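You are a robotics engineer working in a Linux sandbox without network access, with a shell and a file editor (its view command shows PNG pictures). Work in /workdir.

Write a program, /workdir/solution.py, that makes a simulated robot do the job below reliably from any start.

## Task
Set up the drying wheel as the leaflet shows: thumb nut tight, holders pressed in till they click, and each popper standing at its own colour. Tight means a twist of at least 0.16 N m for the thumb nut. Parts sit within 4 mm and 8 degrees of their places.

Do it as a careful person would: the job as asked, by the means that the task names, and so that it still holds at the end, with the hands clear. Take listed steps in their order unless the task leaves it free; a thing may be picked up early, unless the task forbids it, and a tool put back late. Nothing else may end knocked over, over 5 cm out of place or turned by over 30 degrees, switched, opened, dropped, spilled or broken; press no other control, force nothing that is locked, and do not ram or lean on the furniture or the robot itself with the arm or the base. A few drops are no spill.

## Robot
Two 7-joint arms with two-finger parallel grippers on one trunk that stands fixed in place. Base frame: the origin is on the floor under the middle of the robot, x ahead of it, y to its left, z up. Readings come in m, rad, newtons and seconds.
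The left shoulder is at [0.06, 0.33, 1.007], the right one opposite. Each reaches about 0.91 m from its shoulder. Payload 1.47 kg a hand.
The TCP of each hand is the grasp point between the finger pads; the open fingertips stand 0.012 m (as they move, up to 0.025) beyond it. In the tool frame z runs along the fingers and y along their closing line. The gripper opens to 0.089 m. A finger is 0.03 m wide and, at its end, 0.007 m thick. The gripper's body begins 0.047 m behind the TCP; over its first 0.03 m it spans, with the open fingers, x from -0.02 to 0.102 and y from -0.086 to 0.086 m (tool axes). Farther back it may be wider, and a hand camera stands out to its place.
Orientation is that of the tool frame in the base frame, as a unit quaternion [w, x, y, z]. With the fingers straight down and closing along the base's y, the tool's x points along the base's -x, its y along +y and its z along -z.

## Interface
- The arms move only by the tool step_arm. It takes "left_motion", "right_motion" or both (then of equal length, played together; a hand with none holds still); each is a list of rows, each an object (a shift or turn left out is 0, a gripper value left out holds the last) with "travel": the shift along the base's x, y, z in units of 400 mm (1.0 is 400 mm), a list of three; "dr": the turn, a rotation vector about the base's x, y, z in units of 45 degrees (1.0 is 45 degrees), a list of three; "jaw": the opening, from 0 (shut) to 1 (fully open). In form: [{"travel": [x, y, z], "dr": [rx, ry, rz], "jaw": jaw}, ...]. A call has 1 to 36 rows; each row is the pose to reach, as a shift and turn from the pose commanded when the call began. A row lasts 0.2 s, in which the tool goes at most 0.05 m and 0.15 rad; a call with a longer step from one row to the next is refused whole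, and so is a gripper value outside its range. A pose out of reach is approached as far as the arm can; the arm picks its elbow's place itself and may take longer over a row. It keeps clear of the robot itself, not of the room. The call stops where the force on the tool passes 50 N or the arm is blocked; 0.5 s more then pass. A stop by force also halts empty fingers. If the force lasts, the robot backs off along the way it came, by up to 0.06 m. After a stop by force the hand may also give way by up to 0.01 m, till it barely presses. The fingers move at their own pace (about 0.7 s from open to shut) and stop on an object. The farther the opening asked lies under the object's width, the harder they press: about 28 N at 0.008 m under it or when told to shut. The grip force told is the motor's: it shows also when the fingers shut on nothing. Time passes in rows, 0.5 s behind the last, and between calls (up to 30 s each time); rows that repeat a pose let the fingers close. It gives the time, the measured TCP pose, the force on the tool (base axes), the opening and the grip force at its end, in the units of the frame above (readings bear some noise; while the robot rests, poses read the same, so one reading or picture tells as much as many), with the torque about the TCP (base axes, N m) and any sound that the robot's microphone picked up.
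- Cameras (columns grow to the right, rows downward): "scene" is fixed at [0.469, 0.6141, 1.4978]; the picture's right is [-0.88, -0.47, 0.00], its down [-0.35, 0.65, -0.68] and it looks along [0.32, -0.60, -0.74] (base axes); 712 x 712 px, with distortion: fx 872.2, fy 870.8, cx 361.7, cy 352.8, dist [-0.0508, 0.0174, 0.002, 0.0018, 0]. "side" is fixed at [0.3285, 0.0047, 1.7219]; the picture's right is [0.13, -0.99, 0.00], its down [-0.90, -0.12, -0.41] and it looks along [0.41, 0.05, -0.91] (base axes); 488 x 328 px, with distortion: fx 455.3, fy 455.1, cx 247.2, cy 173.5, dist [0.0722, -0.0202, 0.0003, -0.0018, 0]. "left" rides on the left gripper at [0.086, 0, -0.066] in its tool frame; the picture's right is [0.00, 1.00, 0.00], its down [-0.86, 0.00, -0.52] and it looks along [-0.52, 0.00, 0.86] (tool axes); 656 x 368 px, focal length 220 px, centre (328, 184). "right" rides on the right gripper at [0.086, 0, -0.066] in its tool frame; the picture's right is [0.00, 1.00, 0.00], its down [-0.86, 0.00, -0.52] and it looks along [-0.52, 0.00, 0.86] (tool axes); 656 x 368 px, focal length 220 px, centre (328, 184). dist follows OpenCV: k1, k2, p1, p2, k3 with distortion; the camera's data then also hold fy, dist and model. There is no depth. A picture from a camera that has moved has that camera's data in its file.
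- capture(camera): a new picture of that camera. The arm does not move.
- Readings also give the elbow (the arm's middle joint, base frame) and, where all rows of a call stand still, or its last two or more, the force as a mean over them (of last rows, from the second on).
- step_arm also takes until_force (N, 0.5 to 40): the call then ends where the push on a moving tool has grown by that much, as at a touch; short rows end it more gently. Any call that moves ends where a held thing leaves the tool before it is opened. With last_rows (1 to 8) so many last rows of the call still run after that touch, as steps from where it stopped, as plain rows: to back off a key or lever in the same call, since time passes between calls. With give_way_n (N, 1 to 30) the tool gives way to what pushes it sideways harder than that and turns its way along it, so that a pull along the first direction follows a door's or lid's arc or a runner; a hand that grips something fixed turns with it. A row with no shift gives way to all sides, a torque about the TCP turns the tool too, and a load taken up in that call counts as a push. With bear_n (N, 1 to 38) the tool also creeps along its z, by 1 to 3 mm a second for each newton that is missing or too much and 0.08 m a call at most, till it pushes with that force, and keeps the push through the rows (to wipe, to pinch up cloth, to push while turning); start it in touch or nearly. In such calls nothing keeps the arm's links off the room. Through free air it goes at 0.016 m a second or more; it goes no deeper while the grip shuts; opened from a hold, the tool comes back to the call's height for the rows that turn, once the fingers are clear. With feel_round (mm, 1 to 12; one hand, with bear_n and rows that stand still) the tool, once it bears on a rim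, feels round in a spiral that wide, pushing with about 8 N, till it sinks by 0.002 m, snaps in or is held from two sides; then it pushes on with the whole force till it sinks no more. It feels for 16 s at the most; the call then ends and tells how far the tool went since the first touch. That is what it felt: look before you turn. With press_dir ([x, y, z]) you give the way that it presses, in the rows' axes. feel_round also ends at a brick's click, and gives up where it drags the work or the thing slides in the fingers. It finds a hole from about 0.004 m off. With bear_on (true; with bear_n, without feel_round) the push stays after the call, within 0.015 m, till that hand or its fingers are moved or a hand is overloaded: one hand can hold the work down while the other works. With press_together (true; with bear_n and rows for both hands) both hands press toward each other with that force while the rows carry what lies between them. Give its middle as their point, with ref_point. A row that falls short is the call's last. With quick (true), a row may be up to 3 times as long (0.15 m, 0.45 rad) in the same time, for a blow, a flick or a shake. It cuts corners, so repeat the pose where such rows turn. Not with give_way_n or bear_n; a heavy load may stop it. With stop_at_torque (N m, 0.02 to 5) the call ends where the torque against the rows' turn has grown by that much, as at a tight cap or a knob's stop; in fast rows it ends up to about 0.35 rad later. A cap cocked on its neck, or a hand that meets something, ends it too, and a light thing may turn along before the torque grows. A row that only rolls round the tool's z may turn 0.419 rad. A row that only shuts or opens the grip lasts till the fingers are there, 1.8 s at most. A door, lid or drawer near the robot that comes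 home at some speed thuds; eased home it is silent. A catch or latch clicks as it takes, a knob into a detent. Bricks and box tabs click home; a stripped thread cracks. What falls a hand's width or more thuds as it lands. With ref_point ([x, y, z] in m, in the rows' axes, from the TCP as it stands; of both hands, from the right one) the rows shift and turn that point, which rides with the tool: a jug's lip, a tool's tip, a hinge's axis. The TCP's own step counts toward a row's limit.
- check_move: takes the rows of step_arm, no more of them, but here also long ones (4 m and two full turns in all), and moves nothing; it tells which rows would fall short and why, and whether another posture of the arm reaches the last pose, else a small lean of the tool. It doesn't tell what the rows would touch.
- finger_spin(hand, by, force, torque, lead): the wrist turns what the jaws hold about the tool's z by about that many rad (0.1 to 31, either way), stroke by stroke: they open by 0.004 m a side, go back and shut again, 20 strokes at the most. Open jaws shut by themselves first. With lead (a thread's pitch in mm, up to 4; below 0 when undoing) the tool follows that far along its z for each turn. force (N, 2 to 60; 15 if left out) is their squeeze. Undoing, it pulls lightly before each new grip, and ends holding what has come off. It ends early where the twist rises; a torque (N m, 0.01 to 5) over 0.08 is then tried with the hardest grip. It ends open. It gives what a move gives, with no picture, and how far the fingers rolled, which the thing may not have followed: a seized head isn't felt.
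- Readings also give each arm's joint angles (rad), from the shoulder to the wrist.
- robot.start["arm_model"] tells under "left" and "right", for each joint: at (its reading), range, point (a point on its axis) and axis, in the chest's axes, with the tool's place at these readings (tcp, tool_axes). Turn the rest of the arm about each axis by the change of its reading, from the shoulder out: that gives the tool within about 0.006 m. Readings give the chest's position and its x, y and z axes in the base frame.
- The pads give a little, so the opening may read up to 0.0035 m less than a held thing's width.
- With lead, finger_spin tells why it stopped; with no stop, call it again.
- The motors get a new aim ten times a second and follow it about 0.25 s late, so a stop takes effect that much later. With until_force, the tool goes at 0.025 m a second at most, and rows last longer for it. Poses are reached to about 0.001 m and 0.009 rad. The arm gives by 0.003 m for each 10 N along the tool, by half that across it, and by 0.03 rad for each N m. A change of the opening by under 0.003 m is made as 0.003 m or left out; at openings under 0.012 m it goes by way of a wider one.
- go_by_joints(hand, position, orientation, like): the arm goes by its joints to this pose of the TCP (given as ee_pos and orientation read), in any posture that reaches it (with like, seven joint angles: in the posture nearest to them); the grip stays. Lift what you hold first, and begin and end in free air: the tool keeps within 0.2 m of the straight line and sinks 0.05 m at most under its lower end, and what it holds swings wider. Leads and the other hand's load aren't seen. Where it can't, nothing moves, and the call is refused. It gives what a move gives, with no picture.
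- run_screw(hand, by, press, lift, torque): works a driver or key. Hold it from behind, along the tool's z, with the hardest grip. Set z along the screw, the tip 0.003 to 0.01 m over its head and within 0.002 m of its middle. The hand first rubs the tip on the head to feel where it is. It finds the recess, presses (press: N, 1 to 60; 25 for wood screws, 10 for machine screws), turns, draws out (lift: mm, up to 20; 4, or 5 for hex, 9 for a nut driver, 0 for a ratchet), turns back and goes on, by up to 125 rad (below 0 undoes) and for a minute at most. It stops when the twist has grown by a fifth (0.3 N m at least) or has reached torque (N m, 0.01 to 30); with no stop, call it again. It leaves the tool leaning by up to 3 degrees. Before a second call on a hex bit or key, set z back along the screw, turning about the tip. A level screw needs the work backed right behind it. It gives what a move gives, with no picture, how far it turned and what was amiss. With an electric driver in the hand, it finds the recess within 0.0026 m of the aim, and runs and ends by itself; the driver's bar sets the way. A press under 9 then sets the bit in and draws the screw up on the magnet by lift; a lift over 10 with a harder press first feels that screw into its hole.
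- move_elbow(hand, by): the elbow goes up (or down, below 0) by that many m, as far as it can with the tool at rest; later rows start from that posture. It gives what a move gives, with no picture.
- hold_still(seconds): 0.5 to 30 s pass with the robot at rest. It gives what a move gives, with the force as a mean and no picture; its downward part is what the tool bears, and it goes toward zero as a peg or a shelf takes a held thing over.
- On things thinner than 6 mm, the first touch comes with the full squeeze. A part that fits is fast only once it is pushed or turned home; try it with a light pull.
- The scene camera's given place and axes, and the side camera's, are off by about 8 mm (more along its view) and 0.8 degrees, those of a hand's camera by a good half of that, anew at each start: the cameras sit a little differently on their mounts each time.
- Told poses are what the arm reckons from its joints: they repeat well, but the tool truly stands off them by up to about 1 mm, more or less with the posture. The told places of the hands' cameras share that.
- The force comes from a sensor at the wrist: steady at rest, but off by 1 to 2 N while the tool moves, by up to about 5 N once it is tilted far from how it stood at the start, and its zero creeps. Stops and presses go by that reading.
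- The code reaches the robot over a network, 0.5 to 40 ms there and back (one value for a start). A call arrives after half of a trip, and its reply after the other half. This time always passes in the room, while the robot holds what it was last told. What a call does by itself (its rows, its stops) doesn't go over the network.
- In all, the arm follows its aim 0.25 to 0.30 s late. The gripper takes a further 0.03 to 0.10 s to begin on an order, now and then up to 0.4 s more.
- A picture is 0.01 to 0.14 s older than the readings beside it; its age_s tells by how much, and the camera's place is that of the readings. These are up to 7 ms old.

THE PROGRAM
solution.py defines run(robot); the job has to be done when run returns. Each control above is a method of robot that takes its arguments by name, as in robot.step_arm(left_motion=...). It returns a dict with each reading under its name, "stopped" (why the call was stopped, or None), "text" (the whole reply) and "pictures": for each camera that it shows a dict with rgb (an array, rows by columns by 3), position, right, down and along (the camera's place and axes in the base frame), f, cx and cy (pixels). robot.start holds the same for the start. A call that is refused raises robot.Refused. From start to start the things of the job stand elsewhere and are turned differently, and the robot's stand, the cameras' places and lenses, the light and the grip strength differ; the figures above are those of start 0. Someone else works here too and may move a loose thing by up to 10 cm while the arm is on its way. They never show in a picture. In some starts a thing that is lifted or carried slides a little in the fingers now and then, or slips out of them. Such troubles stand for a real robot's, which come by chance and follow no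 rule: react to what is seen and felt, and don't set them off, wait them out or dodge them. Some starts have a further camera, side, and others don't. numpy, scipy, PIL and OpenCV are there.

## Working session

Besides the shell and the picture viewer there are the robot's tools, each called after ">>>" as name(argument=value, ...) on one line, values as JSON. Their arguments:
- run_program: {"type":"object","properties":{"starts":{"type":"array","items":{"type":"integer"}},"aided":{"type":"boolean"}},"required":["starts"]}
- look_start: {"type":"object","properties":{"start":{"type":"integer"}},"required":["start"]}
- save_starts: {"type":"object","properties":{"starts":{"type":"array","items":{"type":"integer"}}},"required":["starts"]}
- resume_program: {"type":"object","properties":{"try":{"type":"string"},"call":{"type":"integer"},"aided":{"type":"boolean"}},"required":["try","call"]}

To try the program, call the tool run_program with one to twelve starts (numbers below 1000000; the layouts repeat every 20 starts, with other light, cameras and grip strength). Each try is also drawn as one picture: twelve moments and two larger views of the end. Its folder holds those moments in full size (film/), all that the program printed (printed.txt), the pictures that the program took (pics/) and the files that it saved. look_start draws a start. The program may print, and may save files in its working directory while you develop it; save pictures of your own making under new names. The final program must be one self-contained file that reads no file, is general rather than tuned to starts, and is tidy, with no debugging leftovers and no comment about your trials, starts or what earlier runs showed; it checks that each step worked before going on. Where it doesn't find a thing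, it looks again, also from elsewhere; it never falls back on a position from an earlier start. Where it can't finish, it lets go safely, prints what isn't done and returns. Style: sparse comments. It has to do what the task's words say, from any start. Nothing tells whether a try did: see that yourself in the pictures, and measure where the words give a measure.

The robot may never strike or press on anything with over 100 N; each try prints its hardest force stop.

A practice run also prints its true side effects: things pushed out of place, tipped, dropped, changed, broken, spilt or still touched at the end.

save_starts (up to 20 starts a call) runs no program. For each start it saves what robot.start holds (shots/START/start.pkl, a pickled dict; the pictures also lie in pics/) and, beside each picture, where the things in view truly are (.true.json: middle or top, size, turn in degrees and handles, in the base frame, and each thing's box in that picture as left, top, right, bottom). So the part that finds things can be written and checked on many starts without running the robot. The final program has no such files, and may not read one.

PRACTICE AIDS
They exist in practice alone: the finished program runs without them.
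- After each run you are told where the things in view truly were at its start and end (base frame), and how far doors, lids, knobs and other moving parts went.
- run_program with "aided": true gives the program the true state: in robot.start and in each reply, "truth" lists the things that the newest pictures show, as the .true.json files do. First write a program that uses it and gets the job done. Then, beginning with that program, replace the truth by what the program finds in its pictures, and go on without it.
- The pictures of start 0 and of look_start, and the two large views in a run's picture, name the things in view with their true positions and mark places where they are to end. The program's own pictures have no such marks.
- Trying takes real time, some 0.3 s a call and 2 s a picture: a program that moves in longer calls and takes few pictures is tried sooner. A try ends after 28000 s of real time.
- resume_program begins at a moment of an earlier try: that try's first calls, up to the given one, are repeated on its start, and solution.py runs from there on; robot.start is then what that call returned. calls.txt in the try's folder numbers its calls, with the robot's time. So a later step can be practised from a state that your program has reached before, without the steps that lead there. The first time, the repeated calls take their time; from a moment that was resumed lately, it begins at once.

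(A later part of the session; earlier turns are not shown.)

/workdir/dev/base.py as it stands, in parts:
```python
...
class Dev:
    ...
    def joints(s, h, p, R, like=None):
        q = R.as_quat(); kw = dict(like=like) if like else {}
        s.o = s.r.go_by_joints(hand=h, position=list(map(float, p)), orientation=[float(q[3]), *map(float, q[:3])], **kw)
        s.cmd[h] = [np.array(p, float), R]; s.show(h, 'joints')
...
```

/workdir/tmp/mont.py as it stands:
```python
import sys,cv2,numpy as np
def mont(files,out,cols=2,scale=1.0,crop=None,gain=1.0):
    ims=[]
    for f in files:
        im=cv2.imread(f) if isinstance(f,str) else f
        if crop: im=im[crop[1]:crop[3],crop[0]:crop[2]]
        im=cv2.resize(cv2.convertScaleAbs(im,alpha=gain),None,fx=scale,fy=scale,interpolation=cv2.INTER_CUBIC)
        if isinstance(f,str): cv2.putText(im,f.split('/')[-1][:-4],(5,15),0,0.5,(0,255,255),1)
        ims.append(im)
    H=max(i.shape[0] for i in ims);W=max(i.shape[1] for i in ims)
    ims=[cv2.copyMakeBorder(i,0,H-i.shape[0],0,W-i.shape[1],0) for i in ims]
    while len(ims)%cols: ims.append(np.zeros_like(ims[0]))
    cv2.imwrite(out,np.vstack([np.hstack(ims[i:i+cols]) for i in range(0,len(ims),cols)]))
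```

>>> run_program(starts=[0], aided=true)

```text
start 0: the program ran to its end; ended at 62 s after 62 calls; force stops 0; side effects: none; picture: runs/003_start0/film.png
truly, at the start (base frame, m): turner motor middle [0.676, 0.025, 0.801], turned -90.0 degrees; drying wheel middle [0.756, -0.155, 0.761], turned -150.0 degrees; clamp collar middle [0.596, -0.11, 0.753], turned -90.0 degrees; popper middle [0.741, 0.215, 0.806], turned 60.0 degrees; popper middle [0.811, 0.27, 0.806], turned 85.0 degrees; popper middle [0.741, 0.16, 0.806], turned 110.0 degrees; popper middle [0.811, 0.16, 0.806], turned 60.0 degrees; popper middle [0.811, 0.215, 0.806], turned 85.0 degrees; popper middle [0.741, 0.27, 0.806], turned 110.0 degrees; thumb nut middle [0.596, -0.185, 0.757], turned -90.0 degrees; lure holder middle [0.656, 0.27, 0.768], turned -90.0 degrees; lure holder middle [0.656, 0.215, 0.768], turned -90.0 degrees; lure holder middle [0.656, 0.16, 0.768], turned -90.0 degrees; lure holder middle [0.586, 0.27, 0.768], turned -90.0 degrees; lure holder middle [0.586, 0.215, 0.768], turned -90.0 degrees; lure holder middle [0.586, 0.16, 0.768], turned -90.0 degrees
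truly, at the end (base frame, m): turner motor middle [0.676, 0.025, 0.801], turned -90.0 degrees; drying wheel middle [0.756, -0.155, 0.761], turned -150.0 degrees; clamp collar middle [0.596, -0.11, 0.753], turned -90.0 degrees; popper middle [0.741, 0.215, 0.806], turned 60.0 degrees; popper middle [0.811, 0.27, 0.806], turned 85.0 degrees; popper middle [0.741, 0.16, 0.806], turned 110.0 degrees; popper middle [0.811, 0.16, 0.806], turned 60.0 degrees; popper middle [0.811, 0.215, 0.806], turned 85.0 degrees; popper middle [0.741, 0.27, 0.806], turned 110.0 degrees; thumb nut middle [0.596, -0.185, 0.757], turned -90.0 degrees; lure holder middle [0.656, 0.27, 0.768], turned -90.0 degrees; lure holder middle [0.656, 0.215, 0.768], turned -90.0 degrees; lure holder middle [0.656, 0.16, 0.768], turned -90.0 degrees; lure holder middle [0.586, 0.27, 0.768], turned -90.0 degrees; lure holder middle [0.586, 0.215, 0.768], turned -90.0 degrees; lure holder middle [0.586, 0.16, 0.768], turned -90.0 degrees
shoulder); short by 0.006 m and 0.14 rad)']
 l 46.9 [0.5247, 0.2156, 0.9681] F [0.0, 0.2, -0.3] M [-0.03, 0.0, 0.01] gap 0.0887 0.0 j7 -3.061  ['left hand out of reach, approached as far as the arm can: row 1 (row 1: joint 7 at its end (1 is at the shoulder); short by 0.014 m and 0.14 rad)']
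 l 47.7 [0.5247, 0.2156, 0.9681] F [0.0, 0.1, -0.2] M [-0.02, -0.01, 0.0] gap 0.0887 0.1 j7 -3.061  ['left hand out of reach, approached as far as the arm can: row 1 (row 1: joint 7 at its end (1 is at the shoulder); short by 0.018 m and 0.14 rad)']
 l 48.7 [0.5247, 0.2156, 0.9681] F [0.1, 0.2, -0.3] M [-0.04, 0.0, 0.0] gap 0.0887 0.0 j7 -3.061  ['left hand out of reach, approached as far as the arm can: row 1 (row 1: joint 7 at its end (1 is at the shoulder); short by 0.013 m and 0.14 rad)']
 l 50.1 [0.5247, 0.2156, 0.9679] F [0.2, 0.1, -0.2] M [-0.03, 0.02, 0.01] gap 0.0 22.7 j7 -3.061  ['left hand out of reach, approached as far as the arm can: row 1 (row 1: joint 7 at its end (1 is at the shoulder); short by 0.014 m and 0.14 rad)']
 l 50.9 [0.5243, 0.2143, 0.967] F [0.1, -0.1, -0.2] M [0.01, -0.01, 0.02] gap 0.0 22.9 j7 -3.058  ['left hand out of reach, approached as far as the arm can: row 1 (row 1: joint 7 at its end (1 is at the shoulder); short by 0.034 m and 0.087 rad)']
 l 53.4 [0.5903, 0.0255, 0.7902] F [0.0, -0.1, -0.3] M [0.02, -0.01, 0.01] gap 0.0 23.3 j7 -3.037  
 l 55.8 [0.6035, 0.0268, 0.7896] F [-0.2, 0.1, -0.3] M [-0.02, -0.03, 0.0] gap 0.0 22.8 j7 -3.058  ['left hand out of reach, approached as far as the arm can: row 9 (row 9: joint 7 at its end (1 is at the shoulder); short by 0.004 m and 0.017 rad)']
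[{'name': 'turner motor', 'centre': [0.676, 0.025, 0.801], 'size': [0.11, 0.11, 0.103], 'yaw': -90.0, 'tilt': 0, 'foot_top_z': [0.749, 0.852]}]
 l 56.6 [0.5905, 0.0258, 0.7898] F [0.0, 0.2, -0.3] M [-0.02, -0.01, 0.01] gap 0.0 22.5 j7 -3.021  
 l 59.5 [0.5906, 0.0249, 0.7732] F [0.1, 0.2, 0.7] M [-0.01, -0.01, 0.0] gap 0.0 23.1 j7 -3.023 stopped in row 11 (left hand): the force on the tool changed by as much as was asked; the commanded pose now lies on the row's line, as far along as the tool got ["stopped in row 11 (left hand): the force on the tool changed by as much as was asked; the commanded pose now lies on the row's line, as far along as the tool got"]
 l 60.7 [0.5906, 0.0248, 0.7732] F [0.1, 0.1, 0.1] M [0.0, 0.0, 0.0] gap 0.0 22.7 j7 -3.023  
 l 61.9 [0.5897, 0.0246, 0.8737] F [0.0, -0.1, -0.3] M [0.01, -0.01, 0.01] gap 0.0 22.3 j7 -3.035
```

```bash
cd /workdir; cut -c1-330 runs/003_start0/printed.txt | sed 's/hand out of reach, approached as far as the arm can//' | head -26
```

```text
 r 2.0 [0.6606, -0.1548, 0.9002] F [0.2, -0.3, 0.4] M [0.07, 0.01, -0.01] gap 0.0887 0.0 j7 -3.033  
 r 3.7 [0.7562, -0.1554, 0.7992] F [-0.1, -0.1, -0.2] M [0.02, -0.01, 0.0] gap 0.0887 0.1 j7 -3.032  
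 r 6.3 [0.7398, -0.1549, 0.8001] F [0.1, -0.2, -0.2] M [0.03, 0.01, 0.0] gap 0.0887 0.1 j7 -3.054  ['right : row 5 (row 5: joint 7 at its end (1 is at the shoulder); short by 0.001 m and 0.07 rad)']
 r 8.0 [0.74, -0.1574, 0.8002] F [-0.1, 0.0, -0.1] M [0.01, -0.01, 0.0] gap 0.0887 0.0 j7 -3.056  ['right : row 1 (row 1: joint 7 at its end (1 is at the shoulder); short by 0.001 m and 0.14 rad)']
 r 8.8 [0.7399, -0.1571, 0.8002] F [-0.1, 0.0, 0.1] M [0.0, 0.0, 0.0] gap 0.0887 0.1 j7 -3.056  ['right : row 1 (row 1: joint 7 at its end (1 is at the shoulder); short by 0.002 m and 0.14 rad)']
 r 9.7 [0.7399, -0.1571, 0.8002] F [0.2, 0.0, -0.1] M [0.02, 0.03, 0.0] gap 0.0887 0.1 j7 -3.056  ['right : row 1 (row 1: joint 7 at its end (1 is at the shoulder); short by 0.002 m and 0.14 rad)']
 r 10.5 [0.7399, -0.1571, 0.8002] F [0.1, 0.1, 0.1] M [-0.01, 0.01, 0.0] gap 0.0887 0.0 j7 -3.056  ['right : row 1 (row 1: joint 7 at its end (1 is at the shoulder); short by 0.001 m and 0.14 rad)']
 r 11.4 [0.7399, -0.1571, 0.8002] F [0.0, -0.2, 0.0] M [0.03, 0.02, 0.0] gap 0.0887 0.0 j7 -3.056  ['right : row 1 (row 1: joint 7 at its end (1 is at the shoulder); short by 0.003 m and 0.14 rad)']
 r 16.4 [0.7565, -0.1547, 0.8097] F [-0.2, 0.0, 0.0] M [0.01, -0.03, -0.02] gap 0.0887 0.1 j7 -0.159  
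 r 18.5 [0.7359, -0.1553, 0.8104] F [-0.1, -0.2, 0.2] M [0.03, 0.0, 0.0] gap 0.0887 0.0 j7 -0.923  
 r 20.7 [0.7364, -0.155, 0.8097] F [-0.3, -0.1, -0.1] M [0.02, -0.04, 0.0] gap 0.0887 0.0 j7 -1.796  
 r 22.4 [0.68, -0.1559, 0.9298] F [0.4, -0.2, -0.1] M [0.03, 0.06, -0.01] gap 0.0887 0.1 j7 -0.955  
 r 24.3 [0.6763, 0.0242, 0.8851] F [-0.2, -0.3, -0.4] M [0.05, -0.03, -0.01] gap 0.0887 0.2 j7 -0.698  
 r 26.8 [0.6759, 0.0251, 0.8844] F [-0.1, -0.1, -0.3] M [0.02, -0.02, 0.0] gap 0.0887 0.1 j7 0.6  
 r 28.1 [0.6563, 0.0152, 0.8853] F [-0.2, -0.3, -0.2] M [0.06, -0.03, 0.01] gap 0.0887 0.0 j7 0.756  
 r 30.5 [0.6759, 0.0257, 0.8847] F [0.2, -0.2, 0.3] M [0.04, 0.05, 0.0] gap 0.0887 0.2 j7 1.527  
 r 32.6 [0.6662, 0.0202, 0.8849] F [0.0, -0.3, -0.2] M [0.05, 0.0, 0.0] gap 0.0887 0.0 j7 2.08  
 r 34.8 [0.6759, 0.0251, 0.8854] F [-0.3, -0.2, -0.1] M [0.04, -0.04, -0.01] gap 0.0887 0.0 j7 3.044  
 r 36.9 [0.5998, -0.1004, 0.9207] F [-0.1, -0.1, -0.1] M [0.0, -0.01, 0.0] gap 0.0887 0.0 j7 3.06  
 r 39.3 [0.5001, -0.25, 0.9999] F [-0.3, -0.5, -0.1] M [0.07, -0.04, 0.0] gap 0.0887 0.0 j7 2.793  
 l 42.7 [0.5255, 0.2185, 0.9692] F [0.0, -0.1, -0.2] M [0.01, -0.01, 0.0] gap 0.0887 0.0 j7 -3.058  ['left : row 9 (row 9: joint 7 at its end (1 is at the shoulder); short by 0.018 m and 0.14 rad)']
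 l 44.3 [0.5251, 0.2173, 0.968] F [0.0, 0.1, -0.2] M [-0.01, -0.01, 0.01] gap 0.0887 0.1 j7 -3.056  ['left : row 1 (row 1: joint 7 at its end (1 is at the shoulder); short by 0.005 m and 0.122 rad)']
 l 45.2 [0.5246, 0.2155, 0.968] F [0.0, 0.1, -0.2] M [-0.02, -0.01, 0.01] gap 0.0887 0.0 j7 -3.061  ['left : row 1 (row 1: joint 7 at its end (1 is at the shoulder); short by 0.01 m and 0.122 rad)']
 l 46.1 [0.5247, 0.2156, 0.968] F [-0.1, 0.1, -0.3] M [-0.03, -0.02, 0.0] gap 0.0887 0.1 j7 -3.061  ['left : row 1 (row 1: joint 7 at its end (1 is at the shoulder); short by 0.006 m and 0.14 rad)']
 l 46.9 [0.5247, 0.2156, 0.9681] F [0.0, 0.2, -0.3] M [-0.03, 0.0, 0.01] gap 0.0887 0.0 j7 -3.061  ['left : row 1 (row 1: joint 7 at its end (1 is at the shoulder); short by 0.014 m and 0.14 rad)']
 l 47.7 [0.5247, 0.2156, 0.9681] F [0.0, 0.1, -0.2] M [-0.02, -0.01, 0.0] gap 0.0887 0.1 j7 -3.061  ['left : row 1 (row 1: joint 7 at its end (1 is at the shoulder); short by 0.018 m and 0.14 rad)']
```

```bash
cd /workdir; cat > dev/vis.py <<'E'
import numpy as np, cv2, pickle
from scipy.spatial.transform import Rotation as Rot
from scipy.optimize import least_squares
from scipy.ndimage import map_coordinates, gaussian_filter1d
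class View:
    def __init__(s, pic, fix=None):
        s.pic = pic
        s.rgb = pic['rgb']; s.c0 = np.array(pic['position'], float)
        s.A0 = Rot.from_matrix(np.array([pic['right'], pic['down'], pic['along']], float).T).as_matrix()
        s.f = np.array([pic['f'], pic.get('fy', pic['f'])]); s.pp = np.array([pic['cx'], pic['cy']]) - 0.5
        s.dist = np.array(pic.get('dist', np.zeros(5)), float)
        s.set(np.zeros(6) if fix is None else fix)
    def set(s, fix):
        s.c = s.c0 + s.A0 @ fix[:3]; s.A = s.A0 @ Rot.from_rotvec(fix[3:]).as_matrix()
    def project(s, P):
        q = (np.asarray(P) - s.c) @ s.A
        x = q[..., :2] / np.maximum(q[..., 2:], 1e-4)
        if s.dist.any():
            k1, k2, p1, p2, k3 = s.dist; a, b = x[..., 0], x[..., 1]; r = a * a + b * b
            g = 1 + r * (k1 + r * (k2 + r * k3))
            x = np.stack([a * g + 2 * p1 * a * b + p2 * (r + 2 * a * a), b * g + p1 * (r + 2 * b * b) + 2 * p2 * a * b], -1)
        return x * s.f + s.pp
    def ray(s, uv):
        x = (np.asarray(uv, float) - s.pp) / s.f
        if s.dist.any(): x = cv2.undistortPoints(x.reshape(-1, 1, 2), np.eye(3), s.dist).reshape(x.shape)
        return np.concatenate([x, np.ones(x.shape[:-1] + (1,))], -1) @ s.A.T
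    def onplane(s, uv, z):
        d = s.ray(uv); return s.c + d * ((z - s.c[2]) / d[..., 2])[..., None]
    def sample(s, uv):
        uv = uv.astype(np.float32)
        return cv2.remap(s.rgb.astype(np.float32), uv[..., 0], uv[..., 1], cv2.INTER_CUBIC, borderValue=0)
    def plan(s, c, half, res):
        g = np.arange(-half, half + res / 2, res)
        P = np.stack(np.broadcast_arrays(c[0] - g[:, None], c[1] - g[None, :], c[2]), -1)
        return s.sample(s.project(P))
def circle(c, r, n=48):
    a = np.arange(n) * 2 * np.pi / n
    return np.asarray(c) + r * np.stack([np.cos(a), np.sin(a), 0 * a], -1)
def edges(v, c, r, w=3.0, n=48):
    uv = v.project(circle(c, r, n)); t = np.roll(uv, -1, 0) - np.roll(uv, 1, 0)
    nr = np.stack([t[:, 1], -t[:, 0]], -1); nr /= np.linalg.norm(nr, axis=1)[:, None]
    nr *= np.sign((nr * (uv - uv.mean(0))).sum(1))[:, None]
    k = np.arange(-w, w + .01, .25)
    S = v.sample(uv[:, None] + k[None, :, None] * nr[:, None])
    g = np.linalg.norm(gaussian_filter1d(S, 2, axis=1, order=1), axis=2)
    i = g[:, 1:-1].argmax(1) + 1; j = np.arange(n)
    a, b, cc = g[j, i - 1], g[j, i], g[j, i + 1]
    off = k[i] + .25 * np.clip(.5 * (a - cc) / np.minimum(a - 2 * b + cc, -1e-6), -1, 1)
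    ok = (b >= a) & (b >= cc) & (b > 1.5)
    return uv + off[:, None] * nr, ok, b
def draw(v, circs, scale=4, pad=25, pts=None):
    uv = [v.project(circle(c, r, 64)) for c, r in circs]
    al = np.vstack(uv); lo = np.maximum(al.min(0) - pad, 0).astype(int); hi = (al.max(0) + pad).astype(int)
    im = cv2.resize(np.ascontiguousarray(v.rgb[lo[1]:hi[1], lo[0]:hi[0], ::-1]), None, fx=scale, fy=scale, interpolation=cv2.INTER_CUBIC)
    for u in uv:
        for p in u: cv2.circle(im, tuple(np.round(((p - lo + .5) * scale - .5)).astype(int).tolist()), 0, (0, 255, 0), -1)
    return im
E
cat > tmp/geo.py <<'E'
import sys; sys.path[:0]=['dev','tmp']
from vis import *
from mont import mont
np.set_printoptions(precision=4,suppress=True)
L=pickle.load(open('runs/003_start0/log.pkl','rb'))
L2=pickle.load(open('runs/002_start0/log.pkl','rb'))
P=[l['pic'] for l in L if l['tag']=='wheel']; P=P[:3]+P[7:]+[l['pictures']['right'] for l in L2[4:7]]
V=[View(p) for p in P]
ims=[np.clip(v.plan([0.756,-0.155,0.757],0.1,0.0005),0,255).astype(np.uint8)[...,::-1].copy() for v in V]
mont(ims,'tmp/a.png',5,0.9)
E
python3 tmp/geo.py
```

```text
(no output)
```

View /workdir/tmp/a.png

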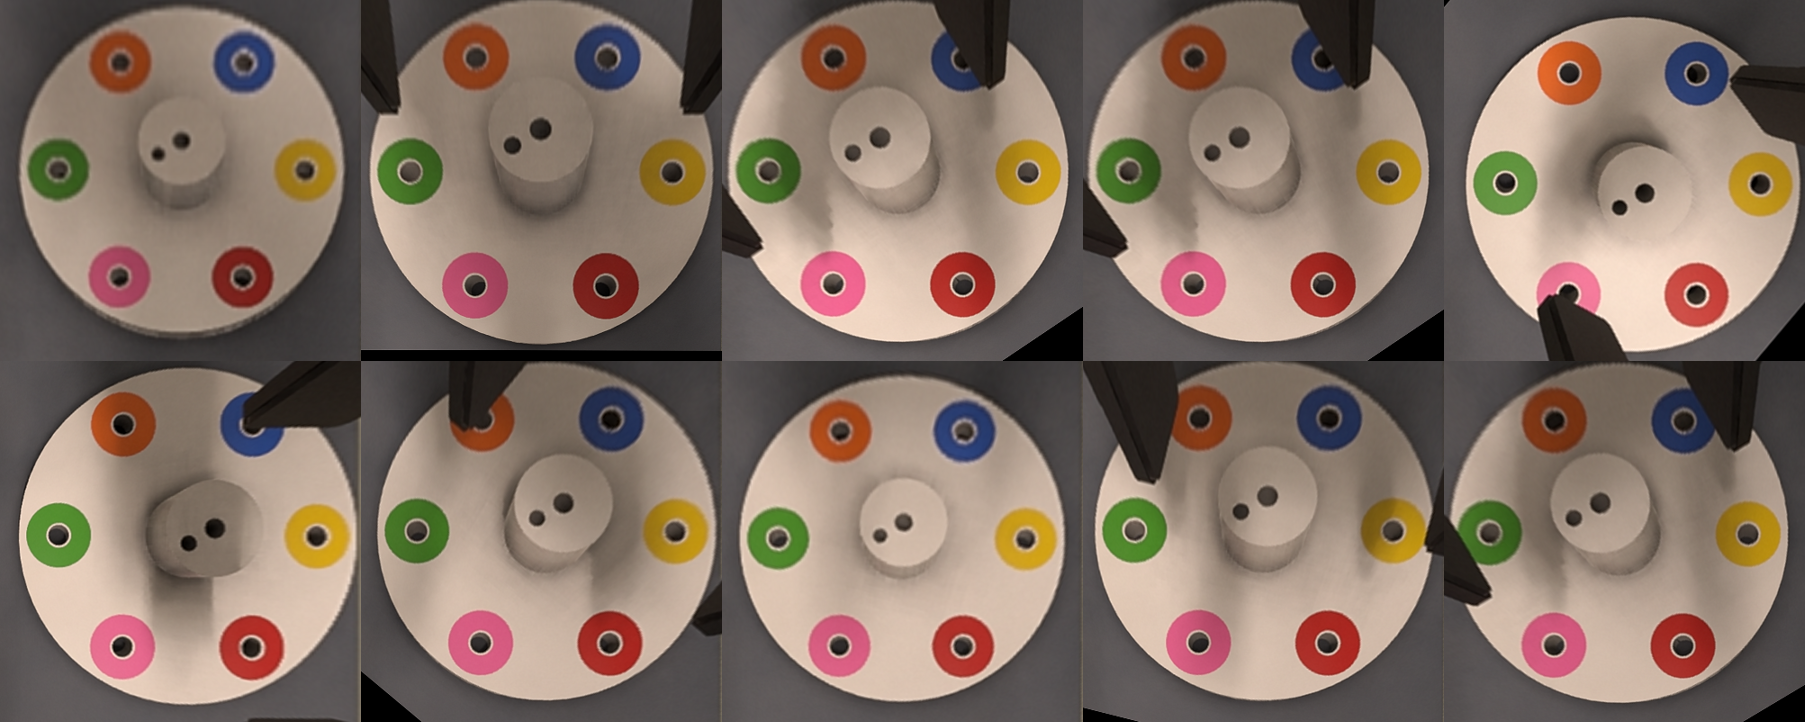

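```bash
cd /workdir; cat > tmp/geo.py <<'E'
import sys; sys.path[:0]=['dev','tmp']
from vis import *
from mont import mont
np.set_printoptions(precision=4,suppress=True,linewidth=150)
L=pickle.load(open('runs/003_start0/log.pkl','rb'))
L2=pickle.load(open('runs/002_start0/log.pkl','rb'))
P=[l['pic'] for l in L if l['tag']=='wheel']; P=P[:3]+P[8:]+[l['pictures']['right'] for l in L2[4:7]]
V=[View(p) for p in P]
def u(a): return np.array([np.cos(a),np.sin(a),0])
# g: x y z yaw R rring hubh rhub rbore pinoff rpin rhole
g0=np.array([0.756,-0.155,0.757,np.radians(120),0.0685,0.0175,0.016,0.021,0.0045,0.0135,0.0035,0.005])
def circs(g):
    c=g[:3]; out=[(c+g[4]*u(g[3]+np.radians(30+60*k)),g[5]) for k in range(6)]
    top=c+[0,0,g[6]]
    return out+[(c,0.085),(top,g[7]),(top,g[8]),(top+g[9]*u(g[3]),g[10])]+[(o[0],g[11]) for o in out]
obs=[]
for i,v in enumerate(V):
    im=v.plan([0.756,-0.155,0.757],0.1,0.0005)
    sat=(im.max(2)-im.min(2))/(im.max(2)+1)>0.42
    n,lab,st,ce=cv2.connectedComponentsWithStats(sat.astype(np.uint8))
    for k in range(1,n):
        if st[k,4]>3100:
            p=np.array([0.856-ce[k,1]*0.0005,-0.055-ce[k,0]*0.0005,0.757])
            j=np.argmin([np.linalg.norm(p-c[0]) for c in circs(g0)[:6]]); obs.append((i,j,v.project(p)))
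def f(x):
    g=g0.copy(); g[:5]=x[6:]; C=circs(g)
    for v in V: v.set(x[:6])
    return np.concatenate([V[i].project(C[j][0])-uv for i,j,uv in obs])
r=least_squares(f,np.r_[np.zeros(6),g0[:5]],loss='soft_l1',x_scale=1e-3); print(len(obs),r.x,np.std(r.fun))
x=np.r_[r.x,g0[5:]]
for w in (5,3,2,1.5):
    for v in V: v.set(x[:6])
    E=[]
    for i,v in enumerate(V):
        for j,(c,rad) in enumerate(circs(x[6:])):
            if j>=10: continue
            uv,ok,_=edges(v,c,rad,w)
            if j==6: 
                d=circle(c,rad)-c; ok&=((circle(c,rad)-v.c)*d).sum(1)>0
            E.append((i,j,uv[ok]))
    def f(x):
        C=circs(x[6:])
        for v in V: v.set(x[:6])
        return np.concatenate([(np.linalg.norm(V[i].onplane(uv,C[j][0][2])-C[j][0],axis=1)-C[j][1])*1e3 for i,j,uv in E])
    r=least_squares(f,x,loss='cauchy',f_scale=0.3,x_scale=1e-3); x=r.x; print(x*1000,np.median(np.abs(r.fun)))
np.save('tmp/fixR0.npy',x[:6])
C=circs(x[6:])
for i,v in enumerate(V):
    def f(y):
        v.set(x[:6]); v.c=v.c+y[:3]
        return np.concatenate([(np.linalg.norm(v.onplane(uv,C[j][0][2])-C[j][0],axis=1)-C[j][1])*1e3 for k,j,uv in E if k==i and j<6])
    r=least_squares(f,np.zeros(3),loss='cauchy',f_scale=0.3,x_scale=1e-3); print(i,r.x*1000,np.median(np.abs(r.fun))); v.set(x[:6])
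M=[View(l['pic'],x[:6]) for l in L if l['tag']=='motor' and l['cam']=='right']
m=np.array([0.676,0.025,0])
mont([draw(v,[(m+[0,0,0.852],0.004),(m+[0,0,0.814],0.02),(m+[-0.014,0,0.822],0.003)],5,12) for v in M]+[draw(V[1],C,2,5)],'tmp/a.png',4)
E
python3 tmp/geo.py
```

```text
35 [-0.0012 -0.0014  0.0114  0.0021  0.0035  0.0012  0.7564 -0.1557  0.7569  2.0893  0.0653] 0.3250822934498403
[  -1.5138   -0.7091   11.0748    2.8619    4.5304   -1.7698  756.242  -155.7963  757.9659 2092.6427   64.989    16.2406   15.763    21.0426
    4.2676   12.9921    3.3794    5.    ] 0.14484090031696706
[  -1.5144   -0.7215   11.0823    2.6618    4.498    -1.8063  756.2394 -155.8035  757.9927 2092.7383   64.9641   16.2281   15.748    21.038
    4.2662   13.005     3.3764    5.    ] 0.13648594044862347
[  -1.5187   -0.7316   11.079     2.5565    4.5029   -1.8893  756.239  -155.807   757.9986 2092.8134   64.9599   16.2255   15.7495   21.0393
    4.2674   13.0077    3.3773    5.    ] 0.13503879455515136
[  -1.5176   -0.7281   11.0759    2.5783    4.4965   -1.8805  756.2393 -155.8064  757.9975 2092.8041   64.9617   16.2264   15.7525   21.0388
    4.2673   13.0074    3.3765    5.    ] 0.13244835197912735
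0 [-0.2277  0.0745  0.2242] 0.15801337000227905
1 [ 0.0813  0.057  -0.2003] 0.07877948564493156
2 [-0.052  -0.0297  0.1807] 0.060864888995561944
3 [ 0.0333  0.0531 -0.0028] 0.06091079647455207
4 [ 0.0893 -0.3639 -0.0735] 0.0579205667767535
5 [ 0.0832 -0.0623 -0.2632] 0.07456721383531512
6 [ 0.0343 -0.0891  0.0295] 0.08770889894050421
7 [-0.2425  0.2294  0.149 ] 0.06585366808307958
8 [ 0.0487 -0.2474  0.1687] 0.05444730772322451
```

View /workdir/tmp/a.png

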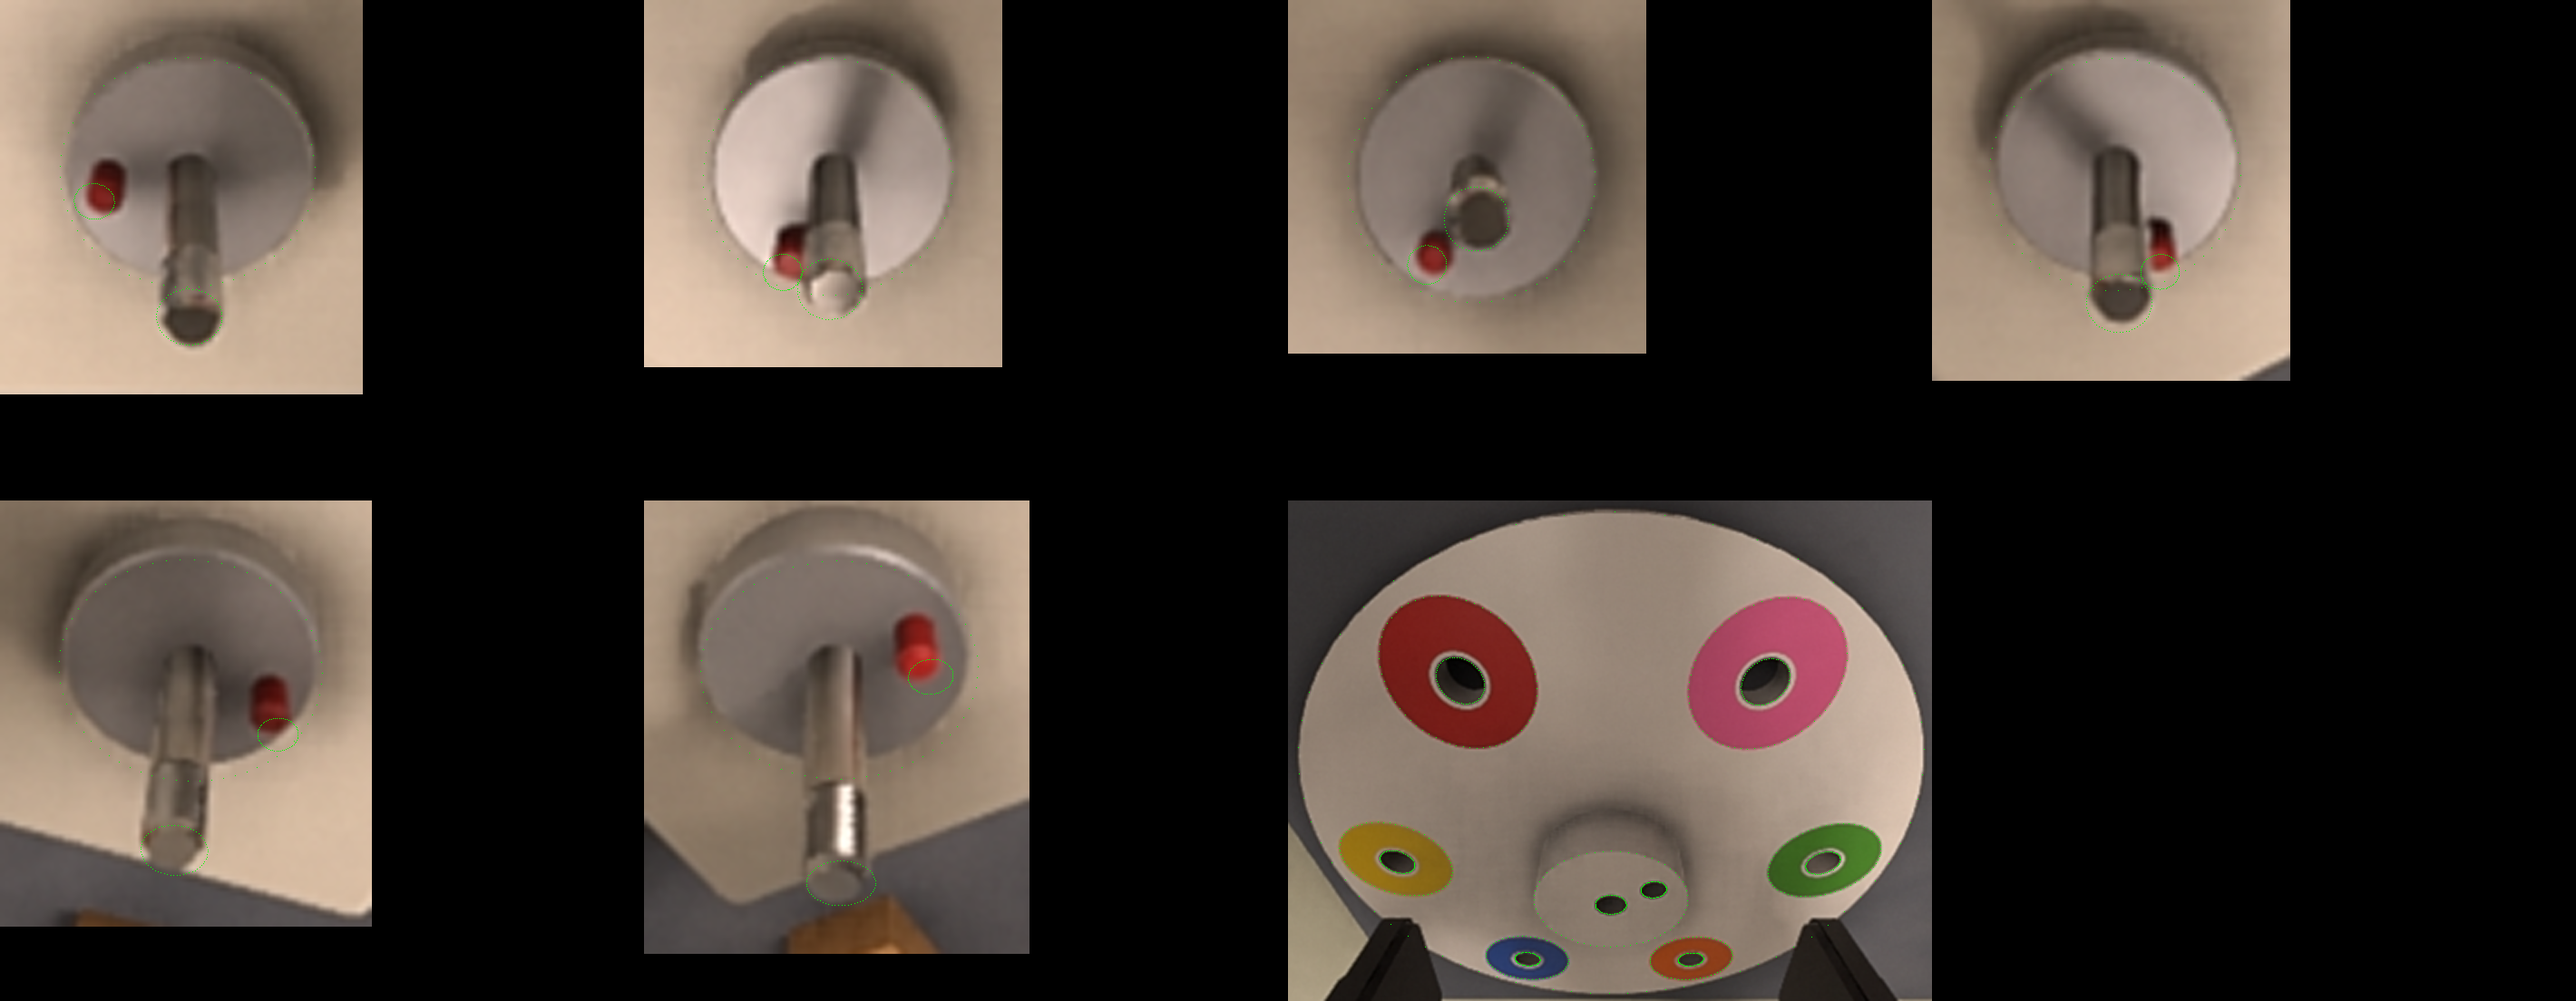

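```bash
cd /workdir; cat > dev/base.py <<'E'
import numpy as np, os, pickle, time
from scipy.spatial.transform import Rotation as Rot
DOWN = Rot.from_quat([1, 0, 0, 0])
def quat(q): return Rot.from_quat([q[1], q[2], q[3], q[0]])
def att(head, lean=0):
    return Rot.from_euler('z', head, degrees=True) * Rot.from_euler('y', -lean, degrees=True) * DOWN
def angles(R, h):
    M = R.as_matrix(); head = np.degrees(np.arctan2(M[0, 1], -M[1, 1]))
    if h == 'left' and head > 165: head -= 360
    if h == 'right' and head < -165: head += 360
    u = np.array([np.cos(np.radians(head)), np.sin(np.radians(head)), 0])
    return np.array([head, np.degrees(np.arctan2(M[:, 2] @ u, -M[2, 2]))])
def tcp(point, head, lean, ahead):
    return np.array(point) - att(head, lean).as_matrix()[:, 2] * ahead
class Dev:
    def __init__(s, robot):
        s.r = robot; s.o = robot.start; s.log = []; s.cmd = {}
        for h in ('left', 'right'): s.sync(h)
    def show(s, h, tag=''):
        o = s.o
        extra = [l[:260] for l in o['text'].split('\n') if not l.startswith(('t:', 'left_', 'right_', 'chest', 'right joints allow', 'left joints allow')) and l != o['stopped']]
        print(tag, h[0], o['t'], o[h + '_ee_pos'], 'F', o[h + '_contact_force'], 'M', o[h + '_moment'], 'gap', o[h + '_finger_gap'], o[h + '_finger_force'], (o['stopped'] or '')[:90].replace('the force on the tool changed by as much as was asked','TOUCH'), extra or '')
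    def sync(s, h): s.cmd[h] = [np.array(s.o[h + '_ee_pos']), angles(quat(s.o[h + '_orientation']), h)]
    def go(s, h, p, a=None, jaw=None, step=0.04, hold=0, tag='', **kw):
        p0, a0 = s.cmd[h]
        a = a0 if a is None else np.array(a, float)
        d = np.array(p) - p0
        n = int(max(np.linalg.norm(d) / step, np.radians(np.linalg.norm(a - a0)) / 0.14)) + 1
        rows = []
        for i in range(n + hold):
            t = min(i + 1, n) / n
            rows.append(dict(travel=list(d * t / 0.4), dr=list((att(*(a0 + t * (a - a0))) * att(*a0).inv()).as_rotvec() / (np.pi / 4))))
        if abs(a[0] - a0[0]) > 170 or len(rows) > 36:
            s.go(h, p0 + d / 2, (a + a0) / 2, jaw, step, 0, tag, **kw)
            return s.go(h, p, a, jaw, step, hold, tag, **kw)
        if jaw is not None:
            for q in rows: q['jaw'] = jaw / 0.089
        s.o = o = s.r.step_arm(**{h + '_motion': rows}, **kw)
        s.cmd[h] = [np.array(p, float), a]
        if o['stopped'] or 'out of reach' in o['text'] or 'bear_n' in kw or 'give_way_n' in kw: s.sync(h)
        s.show(h, tag)
        return o
    def rel(s, h, d, **kw): return s.go(h, s.cmd[h][0] + d, **kw)
    def jaw(s, h, g): return s.rel(h, [0, 0, 0], jaw=g, hold=1, tag='jaw')
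    def call(s, name, h, **kw):
        s.o = getattr(s.r, name)(hand=h, **kw); s.sync(h); s.show(h, name)
    def cap(s, cam, tag=''):
        o = s.r.capture(camera=cam)
        s.log.append(dict(cam=cam, tag=tag, pic=o['pictures'][cam], truth=o.get('truth'), read={k: v for k, v in s.o.items() if k not in ('pictures',)}))
        pickle.dump(s.log, open('log.pkl', 'wb'))
        return o
    def truth(s, name, cam='scene'):
        o = s.cap(cam, name)
        print('   TRUTH', [(t['name'], t['centre'], t['yaw'], t['tilt']) for t in o['truth'] if any(n in t['name'] for n in name.split()) and (t['name'] not in ('popper', 'lure holder') or t['centre'][1] < 0.12)])
E
cat > solution.py <<'E'
import sys; sys.path.insert(0, '/workdir/dev')
from base import *
def run(robot):
    d = Dev(robot); h = 'right'
    up = np.array([0, 0, 1.])
    W = np.array([0.7562, -0.1558, 0.7578]); M = np.array([0.676, 0.0248, 0.7498])
    a = (-8, 8)
    d.go(h, [0.66, -0.155, 0.92], (90, 0))
    g = tcp(W + 0.004 * up, *a, 0.0236)
    d.go(h, g + 0.06 * up, a, jaw=0.06, hold=1)
    d.go(h, g, hold=1); d.cap(h, 'wheel')
    d.jaw(h, 0); d.cap(h, 'wheel held')
    d.rel(h, 0.12 * up, hold=2); d.truth('wheel', h)
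    a = (52, 8)
    g = tcp(M + (0.103 + 0.012) * up, *a, 0.0236)
    d.go(h, g + 0.005 * up, a, hold=2); d.truth('wheel motor', h)
    d.rel(h, -0.06 * up, step=0.003, until_force=5); d.truth('wheel motor', h)
    d.rel(h, 0 * up, hold=2)
    d.jaw(h, 0.06); d.rel(h, 0.05 * up); d.truth('wheel motor', h)
    C = np.array([0.5962, -0.1106, 0.7498]); a = (30, 4)
    g = tcp(C + 0.0025 * up, *a, 0.0249)
    d.go(h, g + 0.12 * up, a, jaw=0.04)
    d.go(h, g + 0.03 * up, hold=1); d.cap(h, 'collar')
    d.go(h, g, hold=1); d.cap(h, 'collar')
    d.jaw(h, 0); d.cap(h, 'collar held')
    d.rel(h, 0.12 * up, hold=1)
    g = tcp(M + (0.103 + 0.0025) * up, *a, 0.0249)
    d.go(h, g + 0.005 * up, a, hold=2); d.truth('collar', h)
    d.rel(h, -0.03 * up, step=0.002, until_force=4); d.truth('collar', h)
    d.jaw(h, 0.04); d.rel(h, 0.03 * up); d.truth('collar wheel', h)
    C = np.array([0.5962, -0.1856, 0.7498]); a = (30, 0)
    g = tcp(C + 0.003 * up, *a, 0.0245)
    d.go(h, g + 0.12 * up, a, jaw=0.05)
    d.go(h, g + 0.03 * up, hold=1); d.cap(h, 'nut')
    d.go(h, g, hold=1); d.cap(h, 'nut')
    d.jaw(h, 0); d.cap(h, 'nut held')
    d.rel(h, 0.105 * up, hold=1)
    g = tcp(M + (0.103 + 0.003) * up, *a, 0.0245)
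    d.go(h, g + 0.003 * up, a, hold=2); d.truth('nut', h)
    d.rel(h, -0.02 * up, step=0.001, until_force=4); d.truth('nut', h)
    for i in range(3):
        d.call('finger_spin', h, by=20, force=15, torque=0.25, lead=1.25); d.truth('nut motor wheel', h)
        if 'twist' in d.o['text']: break
    d.rel(h, 0.02 * up, jaw=0.06); d.cap(h, 'nut on')
E
```

```text
(no output)
```

>>> run_program(starts=[0], aided=true)

```text
start 0: the program ran to its end; ended at 218 s after 51 calls; force stops 0; side effects: none; picture: runs/004_start0/film.png
truly, at the start (base frame, m): turner motor middle [0.676, 0.025, 0.801], turned -90.0 degrees; drying wheel middle [0.756, -0.155, 0.761], turned -150.0 degrees; clamp collar middle [0.596, -0.11, 0.753], turned -90.0 degrees; popper middle [0.741, 0.215, 0.806], turned 60.0 degrees; popper middle [0.811, 0.27, 0.806], turned 85.0 degrees; popper middle [0.741, 0.16, 0.806], turned 110.0 degrees; popper middle [0.811, 0.16, 0.806], turned 60.0 degrees; popper middle [0.811, 0.215, 0.806], turned 85.0 degrees; popper middle [0.741, 0.27, 0.806], turned 110.0 degrees; thumb nut middle [0.596, -0.185, 0.757], turned -90.0 degrees; lure holder middle [0.656, 0.27, 0.768], turned -90.0 degrees; lure holder middle [0.656, 0.215, 0.768], turned -90.0 degrees; lure holder middle [0.656, 0.16, 0.768], turned -90.0 degrees; lure holder middle [0.586, 0.27, 0.768], turned -90.0 degrees; lure holder middle [0.586, 0.215, 0.768], turned -90.0 degrees; lure holder middle [0.586, 0.16, 0.768], turned -90.0 degrees
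truly, at the end (base frame, m): turner motor middle [0.676, 0.025, 0.801], turned -90.0 degrees; drying wheel middle [0.675, 0.025, 0.823], turned -90.0 degrees; clamp collar middle [0.676, 0.025, 0.839], turned -83.0 degrees; popper middle [0.741, 0.215, 0.806], turned 60.0 degrees; popper middle [0.811, 0.27, 0.806], turned 85.0 degrees; popper middle [0.741, 0.16, 0.806], turned 110.0 degrees; popper middle [0.811, 0.16, 0.806], turned 60.0 degrees; popper middle [0.811, 0.215, 0.806], turned 85.0 degrees; popper middle [0.741, 0.27, 0.806], turned 110.0 degrees; thumb nut middle [0.676, 0.025, 0.851], turned -79.0 degrees; lure holder middle [0.656, 0.27, 0.768], turned -90.0 degrees; lure holder middle [0.656, 0.215, 0.768], turned -90.0 degrees; lure holder middle [0.656, 0.16, 0.768], turned -90.0 degrees; lure holder middle [0.586, 0.27, 0.768], turned -90.0 degrees; lure holder middle [0.586, 0.215, 0.768], turned -90.0 degrees; lure holder middle [0.586, 0.16, 0.768], turned -90.0 degrees
04, -0.01, 0.0] gap 0.0224 28.0  
   TRUTH [('clamp collar', [0.676, 0.025, 0.861], -83.0, 0)]
 r 32.2 [0.6743, 0.0234, 0.8631] F [-0.1, -0.2, 0.4] M [0.03, -0.03, 0.0] gap 0.0224 27.9 stopped in row 15 (right hand): TOUCH; the 
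   TRUTH [('clamp collar', [0.677, 0.025, 0.839], -83.0, 0)]
jaw r 33.5 [0.6743, 0.0234, 0.8631] F [0.0, -0.1, 0.0] M [0.02, 0.0, 0.0] gap 0.0396 0.0  
 r 34.3 [0.6737, 0.0227, 0.8918] F [-0.5, -0.7, -0.6] M [0.08, -0.07, 0.0] gap 0.0396 0.1  
   TRUTH [('drying wheel', [0.676, 0.025, 0.823], -90.0, 0), ('clamp collar', [0.677, 0.025, 0.839], -83.0, 0)]
 r 36.1 [0.5954, -0.1849, 0.8968] F [0.2, -0.1, -0.3] M [0.04, 0.05, 0.0] gap 0.0496 0.0  
 r 37.5 [0.5961, -0.1853, 0.8073] F [0.1, 0.0, 0.1] M [0.0, 0.01, 0.0] gap 0.0496 0.1  
 r 38.6 [0.596, -0.1858, 0.7773] F [-0.3, -0.3, 0.1] M [0.05, -0.04, 0.0] gap 0.0496 0.1  
jaw r 39.9 [0.596, -0.1857, 0.7774] F [-0.2, -0.3, 0.1] M [0.04, -0.03, 0.0] gap 0.0316 28.5  
 r 41.3 [0.5959, -0.1855, 0.8819] F [-0.1, -0.3, -0.3] M [0.04, -0.01, 0.0] gap 0.0316 28.3  
 r 43.6 [0.6754, 0.0248, 0.8828] F [-0.1, -0.3, -0.2] M [0.04, -0.01, 0.0] gap 0.0316 27.9  
   TRUTH [('thumb nut', [0.675, 0.025, 0.863], -88.0, 1)]
 r 45.5 [0.6762, 0.0247, 0.8787] F [-0.5, -1.3, -0.2] M [0.04, -0.03, -0.01] gap 0.032 27.4 stopped in row 7 (right hand): TOUCH; the  
   TRUTH [('thumb nut', [0.676, 0.025, 0.859], -87.0, 0)]
finger_spin r 110.0 [0.6756, 0.0243, 0.8761] F [0.0, 0.7, 0.8] M [-0.1, 0.02, 0.0] gap 0.0479 0.0  ['fingers rolled: 18.5', 'strokes: 7']
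   TRUTH [('turner motor', [0.676, 0.025, 0.801], -90.0, 0), ('drying wheel', [0.675, 0.025, 0.823], -90.0, 0), ('thumb nut', [0.676, 0.025, 0.855], -67.0, 0)]
finger_spin r 171.3 [0.6764, 0.0244, 0.8741] F [-0.2, -0.4, -0.3] M [0.06, -0.03, 0.01] gap 0.0476 0.0  ['fingers rolled: 12.584', 'strokes: 6']
   TRUTH [('turner motor', [0.676, 0.025, 0.801], -90.0, 0), ('drying wheel', [0.675, 0.025, 0.823], -90.0, 0), ('thumb nut', [0.676, 0.025, 0.853], -70.0, 0)]
finger_spin r 216.6 [0.6762, 0.0243, 0.8734] F [-0.2, -0.7, -0.3] M [0.11, -0.01, 0.01] gap 0.0479 0.1 the twist at the wrist rose to the torque asked for ['fingers rolled: 6.318', 'strokes: 5', 'stopped: the twist at the wrist rose to the torque asked for']
   TRUTH [('turner motor', [0.676, 0.025, 0.801], -90.0, 0), ('drying wheel', [0.675, 0.025, 0.823], -90.0, 0), ('thumb nut', [0.676, 0.025, 0.851], -79.0, 0)]
 r 217.6 [0.6759, 0.0242, 0.8936] F [0.0, -0.6, 0.1] M [0.09, 0.02, 0.01] gap 0.06 0.0
```

```bash
cd /workdir; cut -c1-220 runs/004_start0/printed.txt | sed -n 3,20p; tail -2 runs/004_start0/calls.txt
cat > solution.py <<'E'
import sys; sys.path.insert(0, '/workdir/dev')
from base import *
def run(robot):
    robot.start = robot.hold_still(seconds=0.5)
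    d = Dev(robot); up = np.array([0, 0, 1.])
    d.go('right', [0.5, -0.25, 1.0])
    h = 'left'; M = np.array([0.676, 0.025, 0.819])
    d.go(h, [0.55, 0.2, 0.95], (-90, 0))
    for head, lean, back, z in [(-110, 0, 0.0, 0.89), (-26, 25, 0, 0.89), (-26, 0, 0, 0.89), (60, 0, 0.0, 0.89), (-26, 20, 0.02, 0.94)]:
        d.go(h, [0.676 - back, 0.025, z], (head, lean), hold=1); d.cap(h, 'wheel')
    H = [(0.586, 0.16), (0.586, 0.215), (0.586, 0.27), (0.656, 0.16), (0.656, 0.215), (0.656, 0.27)]
    offs = [(0, 0), (0.001, 0), (0, 0.001), (0.002, 0), (0, -0.002), (0.003, 0)]
    a = (-20, 18)
    for k in range(6):
        g = tcp([*H[k], 0.7725], *a, 0.025)
        d.go(h, g + 0.11 * up, a, jaw=0.036)
        d.go(h, g + 0.03 * up, hold=1)
        if k in (0, 4): d.cap(h, 'holder')
        d.go(h, g, hold=1)
        if k in (0, 4): d.cap(h, 'holder')
        d.jaw(h, 0)
        d.rel(h, 0.02 * up, step=0.004, hold=1); d.rel(h, 0.09 * up, hold=1)
        ang = np.radians(30 + 60 * k)
        S = M + 0.065 * np.array([np.cos(ang), np.sin(ang), 0]) + [*offs[k], 0]
        g = tcp(S + (0.0195 + 0.004) * up, *a, 0.025)
        d.go(h, g + 0.04 * up); d.go(h, g, hold=2); d.truth('holder', h)
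        d.rel(h, -0.02 * up, step=0.001, until_force=5, tag='TOUCH')
        d.rel(h, 0 * up, hold=2, bear_n=30, feel_round=4, press_dir=[0, 0, -1], tag='FEEL'); d.truth('holder', h)
        d.jaw(h, 0.036); d.rel(h, 0.06 * up)
    d.truth('holder wheel motor')
E
```

```text
 r 7.6 [0.7527, -0.1552, 0.785] F [0.0, -0.2, 0.1] M [0.03, 0.01, 0.0] gap 0.06 0.1  
jaw r 9.4 [0.7527, -0.1551, 0.7851] F [-0.8, -0.3, 0.7] M [0.13, 0.07, 0.01] gap 0.0417 27.7  
 r 11.3 [0.7529, -0.1553, 0.9051] F [0.1, -0.3, -1.8] M [0.05, 0.02, 0.0] gap 0.0417 27.9  
   TRUTH [('drying wheel', [0.756, -0.155, 0.881], -150.0, 0)]
 r 13.9 [0.6742, 0.0229, 0.893] F [0.1, 0.1, -1.9] M [-0.01, 0.01, 0.0] gap 0.0417 28.2  
   TRUTH [('turner motor', [0.676, 0.025, 0.801], -90.0, 0), ('drying wheel', [0.676, 0.026, 0.869], -90.0, 0)]
 r 16.3 [0.6744, 0.0226, 0.8752] F [-0.6, -0.5, 0.2] M [0.01, -0.01, -0.01] gap 0.0417 28.4 stopped in row 9 (right hand): TOUCH; the  
   TRUTH [('turner motor', [0.676, 0.025, 0.801], -90.0, 0), ('drying wheel', [0.676, 0.026, 0.851], -90.0, 0)]
 r 17.5 [0.6744, 0.0226, 0.8752] F [-0.2, -0.2, 0.1] M [0.01, 0.02, 0.0] gap 0.0417 27.8  
jaw r 18.7 [0.6735, 0.0223, 0.8754] F [-0.1, -0.1, 0.2] M [0.02, 0.0, 0.01] gap 0.06 0.2  
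 r 19.7 [0.6739, 0.0217, 0.9243] F [0.0, 0.2, -0.3] M [-0.03, 0.0, 0.0] gap 0.06 0.1  
   TRUTH [('turner motor', [0.676, 0.025, 0.801], -90.0, 0), ('drying wheel', [0.676, 0.025, 0.823], -90.0, 0)]
 r 21.3 [0.594, -0.1122, 0.8969] F [0.1, 0.1, -0.1] M [-0.01, 0.02, -0.01] gap 0.0399 0.0  
 r 22.7 [0.5939, -0.1118, 0.8067] F [0.0, -0.1, 0.1] M [0.02, 0.0, 0.01] gap 0.0399 0.0  
 r 23.8 [0.5938, -0.1119, 0.7771] F [0.0, -0.1, -0.2] M [0.01, 0.0, 0.0] gap 0.0399 0.1  
jaw r 25.2 [0.5938, -0.1118, 0.7772] F [-0.1, -0.4, 0.0] M [0.05, 0.0, 0.0] gap 0.0231 28.2  
 r 26.9 [0.5945, -0.1123, 0.8977] F [0.0, -0.1, -0.2] M [0.01, 0.0, -0.01] gap 0.0231 27.9  
 r 28.7 [0.6739, 0.0236, 0.8845] F [-0.1, -0.2, -0.4] M [0.04, -0.01, 0.0] gap 0.0224 28.0  
50 217.6 s step_arm
51 217.6 s capture
```

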